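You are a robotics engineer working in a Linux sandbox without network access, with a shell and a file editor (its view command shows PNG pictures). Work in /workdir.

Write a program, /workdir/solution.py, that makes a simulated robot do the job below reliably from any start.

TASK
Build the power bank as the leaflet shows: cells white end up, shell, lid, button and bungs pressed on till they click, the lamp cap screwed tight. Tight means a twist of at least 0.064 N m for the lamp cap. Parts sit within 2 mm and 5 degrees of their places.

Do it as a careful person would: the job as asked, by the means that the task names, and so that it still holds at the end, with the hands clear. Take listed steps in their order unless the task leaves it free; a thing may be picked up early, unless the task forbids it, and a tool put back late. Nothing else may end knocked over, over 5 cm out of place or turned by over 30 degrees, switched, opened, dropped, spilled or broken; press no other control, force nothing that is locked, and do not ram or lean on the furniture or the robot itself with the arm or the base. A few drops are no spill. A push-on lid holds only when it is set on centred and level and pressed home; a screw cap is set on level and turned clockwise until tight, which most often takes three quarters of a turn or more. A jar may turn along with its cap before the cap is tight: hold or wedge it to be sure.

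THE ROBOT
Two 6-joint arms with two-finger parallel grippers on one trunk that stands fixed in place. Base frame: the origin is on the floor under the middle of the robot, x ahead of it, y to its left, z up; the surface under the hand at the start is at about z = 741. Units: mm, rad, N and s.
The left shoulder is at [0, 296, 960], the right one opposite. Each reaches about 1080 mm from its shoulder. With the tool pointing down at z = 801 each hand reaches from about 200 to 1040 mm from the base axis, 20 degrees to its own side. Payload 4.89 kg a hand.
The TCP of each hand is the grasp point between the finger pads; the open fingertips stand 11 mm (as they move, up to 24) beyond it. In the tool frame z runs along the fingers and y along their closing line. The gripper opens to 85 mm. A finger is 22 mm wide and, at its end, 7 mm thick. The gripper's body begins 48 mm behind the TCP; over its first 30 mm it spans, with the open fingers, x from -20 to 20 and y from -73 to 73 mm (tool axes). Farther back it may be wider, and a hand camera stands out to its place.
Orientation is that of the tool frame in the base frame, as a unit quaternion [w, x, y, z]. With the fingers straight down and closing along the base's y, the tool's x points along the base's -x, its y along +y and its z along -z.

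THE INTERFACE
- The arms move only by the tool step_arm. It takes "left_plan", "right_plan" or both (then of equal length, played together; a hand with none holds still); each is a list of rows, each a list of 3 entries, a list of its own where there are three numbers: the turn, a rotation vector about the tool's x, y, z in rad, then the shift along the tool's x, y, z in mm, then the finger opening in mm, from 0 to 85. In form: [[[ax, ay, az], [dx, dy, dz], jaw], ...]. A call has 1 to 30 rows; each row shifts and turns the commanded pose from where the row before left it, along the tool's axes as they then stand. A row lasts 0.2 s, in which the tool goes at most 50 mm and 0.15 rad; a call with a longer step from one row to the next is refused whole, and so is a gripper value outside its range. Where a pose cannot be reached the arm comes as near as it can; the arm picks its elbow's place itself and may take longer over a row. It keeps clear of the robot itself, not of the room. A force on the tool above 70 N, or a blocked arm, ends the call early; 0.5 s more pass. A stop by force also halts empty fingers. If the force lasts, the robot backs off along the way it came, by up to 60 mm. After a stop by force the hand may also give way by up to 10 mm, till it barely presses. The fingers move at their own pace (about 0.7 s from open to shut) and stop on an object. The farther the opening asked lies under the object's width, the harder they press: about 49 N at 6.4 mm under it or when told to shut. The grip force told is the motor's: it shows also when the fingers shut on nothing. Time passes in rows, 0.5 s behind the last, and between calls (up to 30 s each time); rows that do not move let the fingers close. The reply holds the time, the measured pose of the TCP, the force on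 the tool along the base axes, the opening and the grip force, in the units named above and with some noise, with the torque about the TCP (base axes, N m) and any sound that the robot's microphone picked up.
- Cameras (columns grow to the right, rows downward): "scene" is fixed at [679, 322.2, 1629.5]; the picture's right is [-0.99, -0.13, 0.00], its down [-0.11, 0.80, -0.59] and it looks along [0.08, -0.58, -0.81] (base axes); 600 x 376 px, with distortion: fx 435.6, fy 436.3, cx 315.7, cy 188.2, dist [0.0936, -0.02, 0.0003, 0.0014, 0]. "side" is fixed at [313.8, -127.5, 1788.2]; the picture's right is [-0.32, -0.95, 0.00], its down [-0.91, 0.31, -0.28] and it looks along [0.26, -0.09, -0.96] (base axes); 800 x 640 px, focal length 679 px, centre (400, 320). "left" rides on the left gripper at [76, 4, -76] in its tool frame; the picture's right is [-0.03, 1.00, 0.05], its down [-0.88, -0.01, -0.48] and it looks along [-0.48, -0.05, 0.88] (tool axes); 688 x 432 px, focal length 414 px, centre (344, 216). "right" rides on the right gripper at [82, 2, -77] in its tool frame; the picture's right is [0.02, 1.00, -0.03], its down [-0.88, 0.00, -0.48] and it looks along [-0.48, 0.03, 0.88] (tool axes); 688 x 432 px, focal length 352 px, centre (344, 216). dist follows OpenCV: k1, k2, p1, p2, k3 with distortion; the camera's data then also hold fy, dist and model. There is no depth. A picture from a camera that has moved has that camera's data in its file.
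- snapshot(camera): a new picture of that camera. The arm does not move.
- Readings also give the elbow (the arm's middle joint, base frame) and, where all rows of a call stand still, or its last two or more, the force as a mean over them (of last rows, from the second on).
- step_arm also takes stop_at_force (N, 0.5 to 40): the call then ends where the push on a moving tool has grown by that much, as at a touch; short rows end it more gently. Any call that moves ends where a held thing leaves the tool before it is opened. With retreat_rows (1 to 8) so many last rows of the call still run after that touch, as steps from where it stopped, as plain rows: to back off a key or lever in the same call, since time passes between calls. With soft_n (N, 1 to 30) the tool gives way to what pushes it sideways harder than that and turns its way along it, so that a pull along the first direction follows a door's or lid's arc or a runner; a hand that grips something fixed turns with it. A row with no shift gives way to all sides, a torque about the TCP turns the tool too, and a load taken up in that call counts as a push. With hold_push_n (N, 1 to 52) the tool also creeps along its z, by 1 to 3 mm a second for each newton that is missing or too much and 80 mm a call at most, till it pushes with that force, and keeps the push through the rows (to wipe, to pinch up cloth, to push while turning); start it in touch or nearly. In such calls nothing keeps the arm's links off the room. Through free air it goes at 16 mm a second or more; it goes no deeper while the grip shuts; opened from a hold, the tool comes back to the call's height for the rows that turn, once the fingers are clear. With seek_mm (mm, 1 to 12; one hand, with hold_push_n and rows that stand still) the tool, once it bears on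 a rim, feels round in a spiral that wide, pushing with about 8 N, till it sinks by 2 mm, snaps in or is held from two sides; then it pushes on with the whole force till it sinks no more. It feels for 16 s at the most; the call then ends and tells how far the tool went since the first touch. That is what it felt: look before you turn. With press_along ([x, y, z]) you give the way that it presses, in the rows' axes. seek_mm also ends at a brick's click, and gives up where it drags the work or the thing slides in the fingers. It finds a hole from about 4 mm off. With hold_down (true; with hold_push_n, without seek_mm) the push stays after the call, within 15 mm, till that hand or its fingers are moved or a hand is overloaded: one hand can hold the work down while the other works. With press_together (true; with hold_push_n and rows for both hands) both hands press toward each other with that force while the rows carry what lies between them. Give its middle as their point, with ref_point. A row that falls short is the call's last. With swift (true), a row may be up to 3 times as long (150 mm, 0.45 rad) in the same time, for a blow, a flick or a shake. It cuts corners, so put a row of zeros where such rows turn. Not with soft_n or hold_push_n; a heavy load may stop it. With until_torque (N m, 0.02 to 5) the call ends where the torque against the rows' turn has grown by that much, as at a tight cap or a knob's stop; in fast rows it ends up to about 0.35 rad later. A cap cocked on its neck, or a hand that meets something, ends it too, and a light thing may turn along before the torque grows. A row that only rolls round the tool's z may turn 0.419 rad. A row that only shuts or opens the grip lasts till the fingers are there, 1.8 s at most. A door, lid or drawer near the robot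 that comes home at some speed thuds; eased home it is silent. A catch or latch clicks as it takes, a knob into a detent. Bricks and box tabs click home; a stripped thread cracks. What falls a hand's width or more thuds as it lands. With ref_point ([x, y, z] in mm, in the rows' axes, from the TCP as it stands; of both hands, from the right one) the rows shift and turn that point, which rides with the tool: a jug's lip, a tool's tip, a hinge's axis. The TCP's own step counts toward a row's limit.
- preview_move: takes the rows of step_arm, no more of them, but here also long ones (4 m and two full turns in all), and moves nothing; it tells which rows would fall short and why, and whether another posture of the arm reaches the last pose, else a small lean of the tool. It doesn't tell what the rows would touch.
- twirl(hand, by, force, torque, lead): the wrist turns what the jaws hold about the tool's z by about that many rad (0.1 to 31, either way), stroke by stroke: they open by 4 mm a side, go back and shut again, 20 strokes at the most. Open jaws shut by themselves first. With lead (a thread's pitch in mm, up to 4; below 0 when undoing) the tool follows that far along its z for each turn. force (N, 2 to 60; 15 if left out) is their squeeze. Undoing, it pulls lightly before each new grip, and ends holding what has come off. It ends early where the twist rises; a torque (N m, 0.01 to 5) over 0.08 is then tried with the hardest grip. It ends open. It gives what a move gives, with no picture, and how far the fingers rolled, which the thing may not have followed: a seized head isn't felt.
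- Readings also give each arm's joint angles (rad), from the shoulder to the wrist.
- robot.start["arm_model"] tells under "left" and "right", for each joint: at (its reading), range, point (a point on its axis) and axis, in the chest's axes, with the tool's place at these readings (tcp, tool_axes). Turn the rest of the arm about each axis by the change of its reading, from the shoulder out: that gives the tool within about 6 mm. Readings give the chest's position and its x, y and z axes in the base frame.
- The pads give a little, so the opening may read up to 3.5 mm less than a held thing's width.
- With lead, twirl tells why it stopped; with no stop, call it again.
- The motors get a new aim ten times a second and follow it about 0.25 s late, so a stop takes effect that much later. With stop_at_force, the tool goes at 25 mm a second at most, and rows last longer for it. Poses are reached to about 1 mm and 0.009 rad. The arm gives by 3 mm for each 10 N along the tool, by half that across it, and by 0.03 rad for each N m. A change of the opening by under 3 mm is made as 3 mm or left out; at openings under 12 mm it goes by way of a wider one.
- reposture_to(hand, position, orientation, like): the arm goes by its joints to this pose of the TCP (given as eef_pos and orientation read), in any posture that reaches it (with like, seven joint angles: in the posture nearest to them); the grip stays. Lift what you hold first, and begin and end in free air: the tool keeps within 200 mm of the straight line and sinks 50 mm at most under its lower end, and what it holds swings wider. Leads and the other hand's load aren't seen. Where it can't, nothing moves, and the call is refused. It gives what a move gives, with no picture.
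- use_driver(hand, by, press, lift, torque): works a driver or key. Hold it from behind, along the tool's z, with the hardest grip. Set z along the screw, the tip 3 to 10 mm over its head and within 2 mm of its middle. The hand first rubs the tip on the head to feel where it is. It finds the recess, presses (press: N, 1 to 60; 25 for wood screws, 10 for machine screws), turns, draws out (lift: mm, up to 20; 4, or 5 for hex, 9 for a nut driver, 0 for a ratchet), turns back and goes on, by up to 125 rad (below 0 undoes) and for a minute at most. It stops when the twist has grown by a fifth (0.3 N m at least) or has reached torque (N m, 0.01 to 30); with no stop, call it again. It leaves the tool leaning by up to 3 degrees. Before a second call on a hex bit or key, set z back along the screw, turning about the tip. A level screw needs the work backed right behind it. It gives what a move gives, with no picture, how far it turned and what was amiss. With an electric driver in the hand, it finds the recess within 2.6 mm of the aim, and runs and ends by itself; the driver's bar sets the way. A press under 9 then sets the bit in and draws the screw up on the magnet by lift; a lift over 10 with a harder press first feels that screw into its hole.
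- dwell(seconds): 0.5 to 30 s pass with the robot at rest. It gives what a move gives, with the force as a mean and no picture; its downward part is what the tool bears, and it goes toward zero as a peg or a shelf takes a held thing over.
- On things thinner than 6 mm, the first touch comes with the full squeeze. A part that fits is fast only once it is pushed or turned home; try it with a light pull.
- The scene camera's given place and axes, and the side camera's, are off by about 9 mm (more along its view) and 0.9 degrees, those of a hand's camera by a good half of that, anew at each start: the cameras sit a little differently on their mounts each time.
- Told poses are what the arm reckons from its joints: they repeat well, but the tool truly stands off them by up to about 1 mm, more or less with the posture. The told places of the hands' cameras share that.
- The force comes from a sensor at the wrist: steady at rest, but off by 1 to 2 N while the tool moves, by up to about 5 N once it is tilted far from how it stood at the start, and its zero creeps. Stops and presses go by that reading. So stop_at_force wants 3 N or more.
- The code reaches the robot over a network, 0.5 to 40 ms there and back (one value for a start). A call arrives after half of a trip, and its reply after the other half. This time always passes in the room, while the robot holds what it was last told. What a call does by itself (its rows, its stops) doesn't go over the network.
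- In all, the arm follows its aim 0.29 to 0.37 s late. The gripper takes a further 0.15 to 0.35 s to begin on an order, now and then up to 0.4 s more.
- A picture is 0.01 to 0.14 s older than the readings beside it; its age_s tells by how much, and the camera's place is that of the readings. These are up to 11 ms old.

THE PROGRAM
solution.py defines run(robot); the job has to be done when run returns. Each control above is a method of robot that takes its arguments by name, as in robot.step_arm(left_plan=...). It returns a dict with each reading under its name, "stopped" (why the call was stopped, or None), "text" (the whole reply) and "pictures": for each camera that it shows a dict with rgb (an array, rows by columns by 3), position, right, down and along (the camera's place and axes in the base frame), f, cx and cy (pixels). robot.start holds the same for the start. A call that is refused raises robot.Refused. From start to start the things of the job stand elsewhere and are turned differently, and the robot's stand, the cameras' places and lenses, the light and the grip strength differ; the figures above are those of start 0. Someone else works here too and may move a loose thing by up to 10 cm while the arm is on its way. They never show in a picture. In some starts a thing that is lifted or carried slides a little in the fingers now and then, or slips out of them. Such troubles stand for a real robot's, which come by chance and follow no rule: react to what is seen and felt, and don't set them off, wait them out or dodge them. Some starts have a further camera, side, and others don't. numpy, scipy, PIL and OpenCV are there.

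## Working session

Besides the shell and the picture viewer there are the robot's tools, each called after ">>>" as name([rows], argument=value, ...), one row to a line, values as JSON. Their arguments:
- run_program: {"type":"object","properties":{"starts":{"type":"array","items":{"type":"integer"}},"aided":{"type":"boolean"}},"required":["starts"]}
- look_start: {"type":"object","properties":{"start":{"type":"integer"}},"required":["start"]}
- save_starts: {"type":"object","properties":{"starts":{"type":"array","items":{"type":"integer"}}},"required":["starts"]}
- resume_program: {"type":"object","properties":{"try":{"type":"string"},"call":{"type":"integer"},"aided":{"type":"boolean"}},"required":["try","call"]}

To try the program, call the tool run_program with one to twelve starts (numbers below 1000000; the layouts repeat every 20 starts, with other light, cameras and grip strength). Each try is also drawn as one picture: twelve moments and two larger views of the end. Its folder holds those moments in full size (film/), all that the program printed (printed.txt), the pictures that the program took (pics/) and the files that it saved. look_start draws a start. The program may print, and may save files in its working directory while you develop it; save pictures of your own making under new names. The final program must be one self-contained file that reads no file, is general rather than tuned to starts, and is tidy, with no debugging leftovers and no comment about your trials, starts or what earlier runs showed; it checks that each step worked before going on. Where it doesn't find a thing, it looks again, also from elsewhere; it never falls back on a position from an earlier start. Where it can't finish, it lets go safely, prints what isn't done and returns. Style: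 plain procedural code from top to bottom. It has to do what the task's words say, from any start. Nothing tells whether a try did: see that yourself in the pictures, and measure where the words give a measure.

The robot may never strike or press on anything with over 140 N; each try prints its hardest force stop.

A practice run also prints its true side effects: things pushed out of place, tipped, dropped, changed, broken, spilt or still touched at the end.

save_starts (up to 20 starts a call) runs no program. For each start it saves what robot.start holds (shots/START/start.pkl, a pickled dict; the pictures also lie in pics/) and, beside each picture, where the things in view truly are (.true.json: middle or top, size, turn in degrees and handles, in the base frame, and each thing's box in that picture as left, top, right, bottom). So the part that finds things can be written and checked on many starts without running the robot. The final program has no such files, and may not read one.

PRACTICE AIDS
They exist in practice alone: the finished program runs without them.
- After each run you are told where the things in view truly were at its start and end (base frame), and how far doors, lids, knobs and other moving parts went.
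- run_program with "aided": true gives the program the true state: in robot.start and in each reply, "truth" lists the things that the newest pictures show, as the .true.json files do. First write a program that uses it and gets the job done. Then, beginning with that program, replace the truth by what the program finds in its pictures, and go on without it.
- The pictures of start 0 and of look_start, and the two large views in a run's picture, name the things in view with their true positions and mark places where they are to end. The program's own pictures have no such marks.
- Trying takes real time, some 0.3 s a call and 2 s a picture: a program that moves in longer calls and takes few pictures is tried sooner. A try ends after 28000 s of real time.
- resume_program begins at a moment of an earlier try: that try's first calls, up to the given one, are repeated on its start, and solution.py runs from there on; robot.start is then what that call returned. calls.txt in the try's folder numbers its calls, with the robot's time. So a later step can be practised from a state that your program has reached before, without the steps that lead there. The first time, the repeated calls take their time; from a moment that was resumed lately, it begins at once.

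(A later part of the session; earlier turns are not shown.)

```bash
cd /workdir/dev; ls; wc -l src/*
```

```text
b1.py
b2.py
b3.py
b4.py
b5.py
b6.py
b7.py
b8.py
build.sh
c1.py
c2.py
c3.py
c4.py
c5.py
c6.py
cal1.pkl
cv.py
d1.py
d2.py
d3.py
d4.py
d5.py
d6.py
d7.py
d8.py
e1.py
ed.py
hook.py
k1.py
k2.py
k3.py
lib0.py
m1.py
m2.py
m3.py
mats.pkl
mk_things.py
mkresume.py
off.py
p1.py
p2.py
p3.py
p4.py
p5.py
p6.py
p7.py
p8.py
q.py
rep.sh
resume.py
scene_0.png
scene_12.png
scene_18.png
scene_6.png
sheet.py
show.py
side_0.png
side_12.png
side_16.png
side_4.png
side_8.png
src
src_028
st.py
st2.py
st3.py
st4.py
t1.py
t2.py
t3.py
t4.py
t_gather.py
t_survey.py
things.pkl
tile.py
tr.py
truth.pkl
truth.py
v.png
v2.png
w.py
z.py
zt.py
   95 src/a_base.py
  166 src/b_parts.py
  139 src/c_arm.py
  171 src/d_move.py
  226 src/e_see.py
  113 src/f_setup.py
  433 src/g_find.py
   84 src/h_grasp.py
  218 src/i_carry.py
  224 src/j_build.py
 1869 total
```

```bash
cd /workdir/dev; cat src/a_base.py src/b_parts.py src/c_arm.py
```

```text
"""Builds the power bank on the cell holder that sits in the jig.

Poses are 4 x 4 matrices in mm. The sizes of parts are nominal and grow with the
kit's scale, which is measured on the holder. A part's origin is the middle of
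its foot. The bench frame lies on the table under the holder, x to the right and
y away from the robot.
"""
import re

import cv2
import numpy as np
from scipy.optimize import least_squares, minimize
from scipy.spatial.transform import Rotation

STATE = {}


class Trouble(Exception):
    """A step did not go as it should, and may be tried again."""


class Stuck(Exception):
    """The job cannot be finished."""


# ---------------------------------------------------------------- geometry

def shift(x, y, z):
    pose = np.eye(4)
    pose[:3, 3] = x, y, z
    return pose


def spin(x, y, z):
    pose = np.eye(4)
    pose[:3, :3] = cv2.Rodrigues(np.array([x, y, z], float))[0]
    return pose


def invert(pose):
    back = np.eye(4)
    back[:3, :3] = pose[:3, :3].T
    back[:3, 3] = -pose[:3, 3] @ pose[:3, :3]
    return back


def apply(pose, points):
    return np.asarray(points, float) @ pose[:3, :3].T + pose[:3, 3]


def rotation_vector(pose):
    return Rotation.from_matrix(pose[:3, :3]).as_rotvec()


def yaw_of(pose):
    return np.arctan2(pose[1, 0], pose[0, 0])


def tilt_of(pose):
    return np.arccos(np.clip(pose[2, 2], -1, 1))


def upright(point, yaw):
    return shift(*point) @ spin(0, 0, yaw)


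def length(vector):
    return np.linalg.norm(vector, axis=-1)


def unit(vector):
    return vector / np.maximum(length(vector), 1e-9)[..., None]


def box(size_x, size_y, low, high, x=0.0, y=0.0):
    return np.array([[x + i * size_x, y + j * size_y, z]
                     for z in (low, high) for i, j in ((-.5, -.5), (.5, -.5), (.5, .5), (-.5, .5))])


def rectangle(size_x, size_y, z, x=0.0, y=0.0):
    return box(size_x, size_y, z, z, x, y)[:4]


def circle(radius, z, x=0.0, y=0.0):
    angles = np.arange(24) * np.pi / 12
    return np.stack([x + radius * np.cos(angles), y + radius * np.sin(angles), np.full(24, float(z))], 1)


def drum(radius, low, high, x=0.0, y=0.0):
    return np.vstack([circle(radius, low, x, y), circle(radius, high, x, y)])


DOWN = spin(0, np.pi, 0)


# ---------------------------------------------------------------- the parts

def loop(points, colour, sign=1, **more):
    """A convex outline; sign tells whether its inside is higher (1) or lower (-1) in that channel.

    It shows from above (facing 1, as flat ones do unless told otherwise), from below (-1) or from all sides (0).
    """
    return {"points": points, "channel": colour, "sign": sign, "facing": int(np.ptp(points[:, 2]) == 0), **more}


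def solid(size_x, size_y, low, high, x=0.0, y=0.0, radius=0.0):
    """An upright block with rounded corners."""
    return x, y, (low + high) / 2, size_x / 2, size_y / 2, (high - low) / 2, radius


def post(radius, low, high, x=0.0, y=0.0):
    return solid(2 * radius, 2 * radius, low, high, x, y, radius)


STEEP, FLAT = (0, -.2, .25), (.5, .75, -.45, 1.0)      # tilts of the tool; those above 0 lift the camera


def hold(width, low, high, points=((0, 0),), yaws=(0,), tilts=STEEP + FLAT[:2], asides=(0,), cost=0, **more):
    """Places for the pads, which reach down to low on faces that end at high.

    spare: how much wider the fingers open; squeeze: how much narrower they shut;
    fetch: it serves only to bring the part nearer; frame: the part is turned by this first.
    """
    return [{"width": width, "low": low, "high": high, "point": point, "yaw": yaw, "tilt": tilt, "aside": aside,
             "cost": cost + 8 * abs(tilt) + 0.1 * abs(aside), "spare": 12, "squeeze": 20, "fetch": False,
             "frame": np.eye(4), **more} for point in points for yaw in yaws for tilt in tilts for aside in asides]


CELL_GRID = [(x, y) for x in (-37.5, -12.5, 12.5, 37.5) for y in (-13, 13)]
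CELLS_X = -17.25        # the middle of the cells on the holder, whose origin is level with its sockets' floors
HOLDER_TOP = 12.1
NECK_X = -42.2          # the lamp's neck on the lid
STANDING = np.eye(4)
ON_END, ON_SIDE = spin(0, np.pi / 2, 0), spin(-np.pi / 2, 0, 0)
BOTH_WAYS, ACROSS, ALL_ROUND = (0, np.pi), (np.pi / 2, -np.pi / 2), np.arange(24) * np.pi / 12
CARDS, SMALL = ("divider", "board"), ("button", "cap", "bung")
PORTS = [loop(rectangle(5, 12, 73, 0, y), "grey", -1, round=1) for y in (-12, 12)]
POCKETS = [loop(circle(10.4, 0, x, y), "grey", -1, facing=-1) for x, y in CELL_GRID]
HOLLOW = [loop(circle(13.9, 0), "grey", facing=-1), loop(circle(9.6, 0), "grey", -1, facing=-1)]
SLANTS, LEANS = (-1.1, -.9, -.7, .7, .9, 1.1), (-1.3, -1.1, -.5, .5, 1.1, 1.3)

# count: how many the power bank takes; hull: the body as it shows; solids: the room it takes up;
# turns: the turns that leave it the same; colour: its paint; coat: the painted bodies, if not the hull;
# sought: the ways of lying in which the paint finds it at a glance; rests: how it may be laid on the table;
# leans: the slants from which it tips back onto its foot;
# loops: the outlines that show on it as it stands; held: those that show elsewhere, if they differ;
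# ends: a channel, places high and low in it that tell its ends apart, and the way they face; holds: where to take it.
PARTS = {
    "holder": {
        "count": 1, "hull": box(135.6, 50, 0, HOLDER_TOP), "turns": (0,),
        "solids": [solid(135.6, 50, 0, HOLDER_TOP), solid(156, 74, -12, 4), solid(200, 22, -12, -2)],
        "loops": [loop(circle(6.05, 0, x + CELLS_X, y), "grey", well=(HOLDER_TOP, 8.6)) for x, y in CELL_GRID]},
    "shell": {
        "count": 1, "hull": box(141, 55, 0, 80), "turns": BOTH_WAYS,
        "colour": "teal", "sought": [STANDING, ON_SIDE], "rests": [STANDING, ON_SIDE],
        "solids": [solid(141, 2, 0, 80, 0, y) for y in (-26.5, 26.5)] + [solid(2, 55, 0, 80, x) for x in (-69.5, 69.5)],
        "loops": [loop(box(141, 55, 0, 80), "teal")],
        "holds": hold(55, 60, 80)
        + [way for rim, frame in ((80, STANDING), (0, DOWN)) for depth, cost in ((22, 0), (13, 4))
           for way in hold(2, rim - depth, rim, [(69.5, 0)], ACROSS, SLANTS, (0, -5, 5), cost,
                           spare=16, fetch=True, frame=frame)]
        + [way for side in (-1, 1) for way in hold(80, 5, 27.5, [(x, 40 * side) for x in (0, -40, 40)], BOTH_WAYS,
                                                   fetch=True, frame=spin(-side * np.pi / 2, 0, 0))]
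        + hold(55, 60, 80, [(-45, 0), (45, 0)], cost=3, fetch=True)},
    "lid": {
        "count": 1, "hull": box(141, 55.5, 6, 11.5), "turns": (0,),
        "colour": "black", "coat": [box(140, 54.5, 1, 11.5)], "rests": [STANDING, DOWN], "leans": LEANS,
        "solids": [solid(141, 55.5, 0, 11.5), post(8.5, 11, 17, NECK_X), post(2.5, 11, 17, 4.5)],
        "loops": [loop(box(141, 55.5, 6, 11.5), "grey", -1, round=4, facing=1), loop(circle(8.45, 17, NECK_X), "grey"),
                  loop(np.vstack([box(141, 55.5, 6, 11.5), rectangle(136, 50.5, 0)]), "grey", -1, round=4, facing=-1)],
        "ends": ("grey", circle(5.5, 17, NECK_X), circle(19, 11.5, NECK_X), 1),
        "holds": hold(55, 6, 11.5, yaws=BOTH_WAYS) + hold(55, 4, 11.5, [(-40, 0), (40, 0)], BOTH_WAYS, cost=3, fetch=True)},
    "spacer": {
        "count": 1, "hull": box(99.2, 49.3, 0, 10), "turns": BOTH_WAYS, "rests": [STANDING, DOWN], "leans": LEANS,
        "solids": [solid(99.2, 49.3, 0, 10), post(2, 10, 16, -25), post(2, 10, 16, 25)],
        "loops": POCKETS + [loop(circle(5.45, 10, x, y), "grey", -1) for x, y in CELL_GRID],
        "held": POCKETS + [loop(circle(5.45, 10, x, y), "grey", 0) for x, y in CELL_GRID]
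        + [loop(box(99, 49, 0, 10), "grey", 0, round=4)],
        "ends": ("grey", circle(3, 0), circle(8, 0, 12.5, 13), -1),
        "holds": hold(49, 2.5, 10) + hold(49, 2.5, 10, [(-30, 0), (30, 0)], cost=3, fetch=True)},
    "plate": {
        "count": 1, "hull": np.vstack([box(91.3, 39.7, 0, 1.7), box(21.6, 13.7, 2, 9.9)]), "turns": BOTH_WAYS,
        "colour": "orange", "coat": [box(91.3, 39.7, 0, 1.7)], "sought": [STANDING],
        "rests": [STANDING, DOWN], "leans": LEANS,
        "solids": [solid(91.3, 39.7, 0, 1.7), solid(21.6, 13.7, 0, 10)],
        "loops": [loop(box(91.3, 39.7, 0, 1.7), "warm", round=4), loop(box(21.6, 13.7, 2, 9.9), "lemon", round=2, facing=1)],
        "ends": ("lemon", circle(4, 9.9), circle(4, 1.7, 36), 1),
        "holds": hold(14, 3.8, 10) + hold(21.8, 3.8, 10, yaws=ACROSS[:1], cost=2)
        + hold(39.7, 0, 1.7, [(-34, 0), (0, 0), (34, 0)], tilts=(0,), cost=12, squeeze=4, fetch=True)},
    "cell": {
        "count": 8, "hull": drum(9, 0, 65), "turns": ALL_ROUND, "colour": "purple", "rests": [STANDING, ON_END],
        "solids": [post(9, 0, 65)],
        "loops": [loop(drum(9, 0.5, 64), "purple"), loop(circle(7.15, 64), "grey")],
        "ends": ("grey", circle(5.4, 64), circle(1.2, 64.5), 1),
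        "holds": hold(18, 46, 64, asides=(0, -5.5, 5.5), spare=9)
        + hold(18, 26, 40, tilts=(0,), cost=5, spare=9, fetch=True)
        + hold(65, -5, 5, [(0, 32.5)], BOTH_WAYS, asides=(0, -6, 6), cost=5, fetch=True, frame=ON_SIDE)},
    "divider": {
        "count": 1, "hull": box(1.8, 42, 0, 62), "turns": BOTH_WAYS,
        "colour": "red", "sought": [STANDING], "rests": [ON_END],
        "solids": [solid(1.8, 42, 0, 62)],
        "loops": [loop(box(1.8, 42, 0, 62), "red")],
        "holds": hold(42, 42, 62, asides=(0, -4, 4), squeeze=2.5)
        + hold(42, 10, 30, tilts=(0,), cost=5, squeeze=2.5, fetch=True)},
    "board": {
        "count": 1, "hull": box(7, 42, 0, 73), "turns": BOTH_WAYS,
        "colour": "green", "coat": [box(1.6, 41.6, 0, 66)], "rests": [ON_END],
        "solids": [solid(7, 42, 0, 73)],
        "loops": PORTS, "held": PORTS + [loop(box(1.6, 41.6, 0, 66), "green", round=2)],
        "ends": ("green", box(0, 24, 1, 3), box(0, 24, 63, 65), 0),
        "holds": hold(41.6, 46, 66) + hold(41.6, 10, 30, tilts=(0,), cost=5, fetch=True)},
    "cap": {
        "count": 1, "hull": drum(14, 0, 11), "turns": ALL_ROUND, "rests": [STANDING, ON_END], "leans": (.4, .7),
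        "solids": [post(14, 0, 15)],
        "loops": HOLLOW + [loop(circle(13.9, 11), "grey")],
        "held": HOLLOW + [loop(drum(13.9, 0, 11), "grey", 0), loop(circle(13.9, 11), "grey", 0)],
        "ends": ("grey", circle(11.5, 0), circle(6, 0), -1),
        "holds": hold(27.7, 3.5, 11, tilts=(0,)) + hold(27.7, 2.5, 11, tilts=STEEP + FLAT, fetch=True)},
    "button": {
        "count": 1, "hull": drum(7.15, 0, 9.6), "turns": ALL_ROUND,
        "colour": "orange", "sought": [STANDING], "rests": [STANDING, ON_END], "leans": (.3, .55),
        "solids": [post(7.15, 0, 9.6)],
        "loops": [loop(drum(7.15, 0, 9.6), "warm")],
        "ends": ("grey", circle(5.4, 0), circle(1, 0), -1),
        "holds": hold(14.8, 3, 9.6, tilts=STEEP) + hold(14.8, 2, 7.6, tilts=STEEP + FLAT, asides=(0, -5, 5), fetch=True)},
    "bung": {
        "count": 2, "hull": box(12, 18, 4.8, 12.8), "turns": BOTH_WAYS,
        "colour": "yellow", "coat": [box(11.6, 17.4, 4.8, 12.8), box(5.5, 12, 0, 4.8)],
        "sought": [STANDING], "rests": [STANDING, ON_END, ON_SIDE],
        "solids": [solid(11.6, 17.4, 0, 12.8, radius=1.5)],
        "loops": [loop(box(11.6, 17.4, 5.1, 12.6), "warm", round=2)],
        "holds": hold(11.4, 6.5, 12.8, yaws=ACROSS[:1], tilts=STEEP, asides=(0, -3, 3))
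        + [way for width, yaw, cost in ((11.4, np.pi / 2, 0), (17.4, 0, 0), (19.8, .58, 5), (19.8, -.58, 5))
           for way in hold(width, 4, 12.8, yaws=(yaw,), tilts=STEEP + FLAT, cost=cost, fetch=True)]},
}


def stage(kind, place, entry, seated, push, finish=None):
    """A part's place on the holder; how far above it the part can first touch, and lies when it has gone in;
    the force that guides it in; how it is made fast."""
    return {"kind": kind, "place": place, "entry": entry, "seated": seated, "push": push, "finish": finish}


PROBES = ((0, 0), (0, 0), (0, 1), (0, -1), (1, 0), (-1, 0), (0, 0), (1, 1), (-1, -1), (1, -1), (-1, 1), (2.2, 0), (-2.2, 0),
          (0, 2.2), (0, -2.2))
PUSHES = (14, 22, 28, 34, 40, 46, 52)       # N; the last two are more than a grip holds
TWIST = 0.16            # N m; well over what the cap needs, as the wrist's reading is noisy
THREAD = 3.2            # how far the cap sinks as it is screwed on
STEPS = [stage("cell", (x + CELLS_X, y, 0), HOLDER_TOP, 4, 10) for x, y in CELL_GRID] + [
    stage("divider", (38, 0, 0), HOLDER_TOP, 4, 5),
    stage("board", (56, 0, 0), HOLDER_TOP, 4, 8),
    stage("spacer", (CELLS_X, 0, 57), 8, 2.5, 8),
    stage("plate", (CELLS_X, 0, 67), 6, 2.5, 6),
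    stage("shell", (0, 0, 0), 74, 4, 10, "click"),
    stage("lid", (0.2, 0, 74), 6, 3.5, 8, "click"),
    stage("button", (4.7, 0, 86), 4.5, 2.8, 4, "click"),
    stage("cap", (NECK_X + 0.3, 0, 89.5), 1.5, 1, 3, "screw"),
    stage("bung", (56, -12, 81.7), 5, 7, 4, "click"),
    stage("bung", (56, 12, 81.7), 5, 7, 4, "click")]


# ---------------------------------------------------------------- the arms and the room

OTHER = {"left": "right", "right": "left"}
WALL_X = 440            # the side wall in the bench frame
WALL_Y = 400            # the back wall
FRONT_Y = -380          # the table's front edge
EASEL = shift(0, 175, 0) @ spin(1.12, 0, 0)     # a plane just before the leaflets of this job and the next
PADS = np.array([[0, -15, 20], [0, 15, 20], [0, 0, -20]])       # points by which two poses of the hand are compared
TRUNK_X = 150           # the front of the robot's trunk in the base frame
ROLL_LIMIT = 2.97
SPLAY = 0.074           # how far the arm gives outward for each newton that it pushes down
GIVE = 0.25             # how far it is moved for each newton that pushes it sideways
TRANSIT = 135           # height over the table at which the empty hand travels
CARRY = 42              # least height of a load, which is carried low in case it should fall
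DETOURS = [(x, y, z) for z in (270, 190) for y in (-150, -50, 50) for x in (0, -150, 100, -300)]
LOOK_BACK = 60          # how far behind its place the hand stops for a close look


def read_arm(start, hand):
    """The arm's link lengths and its camera's mount, from the robot's own data."""
    model = start["arm_model"][hand]
    chest = told_pose(start, hand)[:3, 3] - model["tcp"]
    points = np.array(model["point"]) + chest
    across, link = np.array(model["axis"][1]), np.array(model["axis"][5])
    tool = shift(*(np.array(model["tcp"]) + chest))
    tool[:3, :3] = np.array(model["tool_axes"]).T

    def span(i, j):
        return length(np.cross(points[j] - points[i], across))

    return {"base": points[0], "upper": span(1, 3), "fore": span(3, 4),
            "offset": (points[5] - points[0]) @ across, "link": abs((points[6] - points[5]) @ link),
            "hand": (tool[:3, 3] - points[5]) @ tool[:3, 2], "aim": tool, "sent": tool, "trim": np.eye(4), "jaw": 85.0,
            "mount": invert(tool) @ camera_pose(start["pictures"][hand]), "error": np.eye(4),
            "load": None, "trail": [], "shy": 0}


def told_pose(reply, hand):
    w, x, y, z = reply[hand + "_orientation"]
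    pose = shift(*reply[hand + "_eef_pos"])
    pose[:3, :3] = Rotation.from_quat([x, y, z, w]).as_matrix()
    return pose


def wrist_axes(hand, point, along):
    """The wrist's centre, the arm plane's two level axes and the direction of the wrist link."""
    arm = STATE[hand]
    wrist = point - arm["hand"] * along
    out = wrist - arm["base"]
    heading = np.arctan2(out[1], out[0]) - np.arcsin(np.clip(arm["offset"] / length(out[:2]), -1, 1))
    ahead = np.array([np.cos(heading), np.sin(heading), 0])
    across = np.array([-ahead[1], ahead[0], 0])
    return wrist, ahead, across, unit(np.cross(along, across))


def roll_of(hand, pose):
    link = wrist_axes(hand, pose[:3, 3], pose[:3, 2])[3]
    return np.arctan2(link @ pose[:3, 1], -link @ pose[:3, 0])


def rolled_pose(hand, point, along, roll):
    link = wrist_axes(hand, point, along)[3]
    x = -np.cos(roll) * link - np.sin(roll) * np.cross(along, link)
    pose = shift(*point)
    pose[:3, :3] = np.stack([x, np.cross(along, x), along], 1)
    return pose


def arm_balls(hand, pose):
    """Balls (x, y, z, radius) that wrap the arm, and the reach in mm that it has to spare."""
    arm = STATE[hand]
    wrist, ahead, across, link = wrist_axes(hand, pose[:3, 3], pose[:3, 2])
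    inward = across * np.sign(arm["offset"])
    end = wrist - arm["link"] * link - arm["offset"] * across
    reach = length(end - arm["base"])
    way = (end - arm["base"]) / reach
    part = min((reach ** 2 + arm["upper"] ** 2 - arm["fore"] ** 2) / (2 * reach), arm["upper"])
    elbow = arm["base"] + part * way + np.sqrt(max(arm["upper"] ** 2 - part ** 2, 0)) * np.cross(way, across)
    balls = [[*(elbow + t * (end - elbow)), 48] for t in (.2, .4, .6, .8)]
    balls += [[*(elbow + t * inward), 62] for t in (7, 140)]
    balls += [[*(end + t * inward), 48] for t in (-8, 65, 134)]
    balls += [[*(wrist + t * pose[:3, 2]), 48] for t in (-15, 45, 100)]
    return np.array(balls), min(arm["upper"] + arm["fore"] - reach, reach - 200)


def tip_depth(jaw):
    """How far the fingertips stand beyond the TCP at this opening."""
    return np.sqrt(57.15 ** 2 - (jaw / 2 - 5.4) ** 2) - 32.5


def hand_balls(jaw):
    """Balls in the tool frame that wrap the fingers, the gripper's body and the camera."""
    tip, half = tip_depth(jaw), jaw / 2
    balls = [[0, 0, -88, 40], [0, 0, -120, 42], [92, 0, -95, 34], [55, 0, -110, 16]]
    for side in (-1, 1):
        balls += [[x, side * (half + 3.5), tip - z, 3.5] for x in (-7.5, 0, 7.5) for z in (3.5, 14, 25)]
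        balls += [[0, side * (half + 7), tip - 22, 8], [0, side * (half + 12), tip - 42, 13],
                  [0, side * (half / 2 + 31), -62, 21], [0, side * (half / 2 + 4), tip - 58, 19]]
    return np.array(balls, float)


def moved_balls(pose, balls):
    return np.column_stack([apply(pose, balls[:, :3]), balls[:, 3]])


def note_parked(hand):
    """Notes the room that an arm takes up while the other one works."""
    pose = STATE[hand]["aim"]
    STATE[hand]["parked"] = np.vstack([arm_balls(hand, pose)[0], moved_balls(pose, hand_balls(85.0))])


def box_gap(balls, pose, low, high):
    """The least distance from the balls to a box given by its corners in its own frame."""
    local = apply(invert(pose), balls[:, :3])
    outside = np.maximum(np.array(low) - local, local - np.array(high))
    return (length(np.maximum(outside, 0)) + np.minimum(outside.max(1), 0) - balls[:, 3]).min()


def room_gap(hand, pose, jaw, load=None):
    """The clearance in mm of arm, hand and load from the room and the robot; below 0 if out of reach."""
    links, spare = arm_balls(hand, pose)
    if spare < 6 or abs(roll_of(hand, pose)) > ROLL_LIMIT or pose[2, 2] > -0.39:
        return -100.0
    gripper = moved_balls(pose, hand_balls(jaw))
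    parked = STATE[OTHER[hand]]["parked"]
    balls = np.vstack([links, gripper] + ([] if load is None else [moved_balls(pose, load)]))
    gaps = [(length(a[:, None, :3] - b[:, :3]) - a[:, 3:] - b[:, 3]).min() - margin
            for a, b, margin in ((balls, parked, 25), (gripper, links[:9], 10))]
    height = (links[:, 2] - links[:, 3]).min() - STATE["table"]
    gaps += [height - 40, (balls[6:, 0] - balls[6:, 3]).min() - TRUNK_X]
    if height < TRANSIT:
        gaps.append(things_gap(links, STATE["things"]) - 5)
    if "bench" in STATE:
        local = moved_balls(invert(STATE["bench"]), balls)
        gaps += [(WALL_X - local[:, 0] - local[:, 3]).min(), (WALL_Y - local[:, 1] - local[:, 3]).min(),
                 box_gap(balls, *STATE["leaflet"]), box_gap(local, EASEL, (-1000, 0, -150), (-490, 330, 0))]
    return min(gaps)
```

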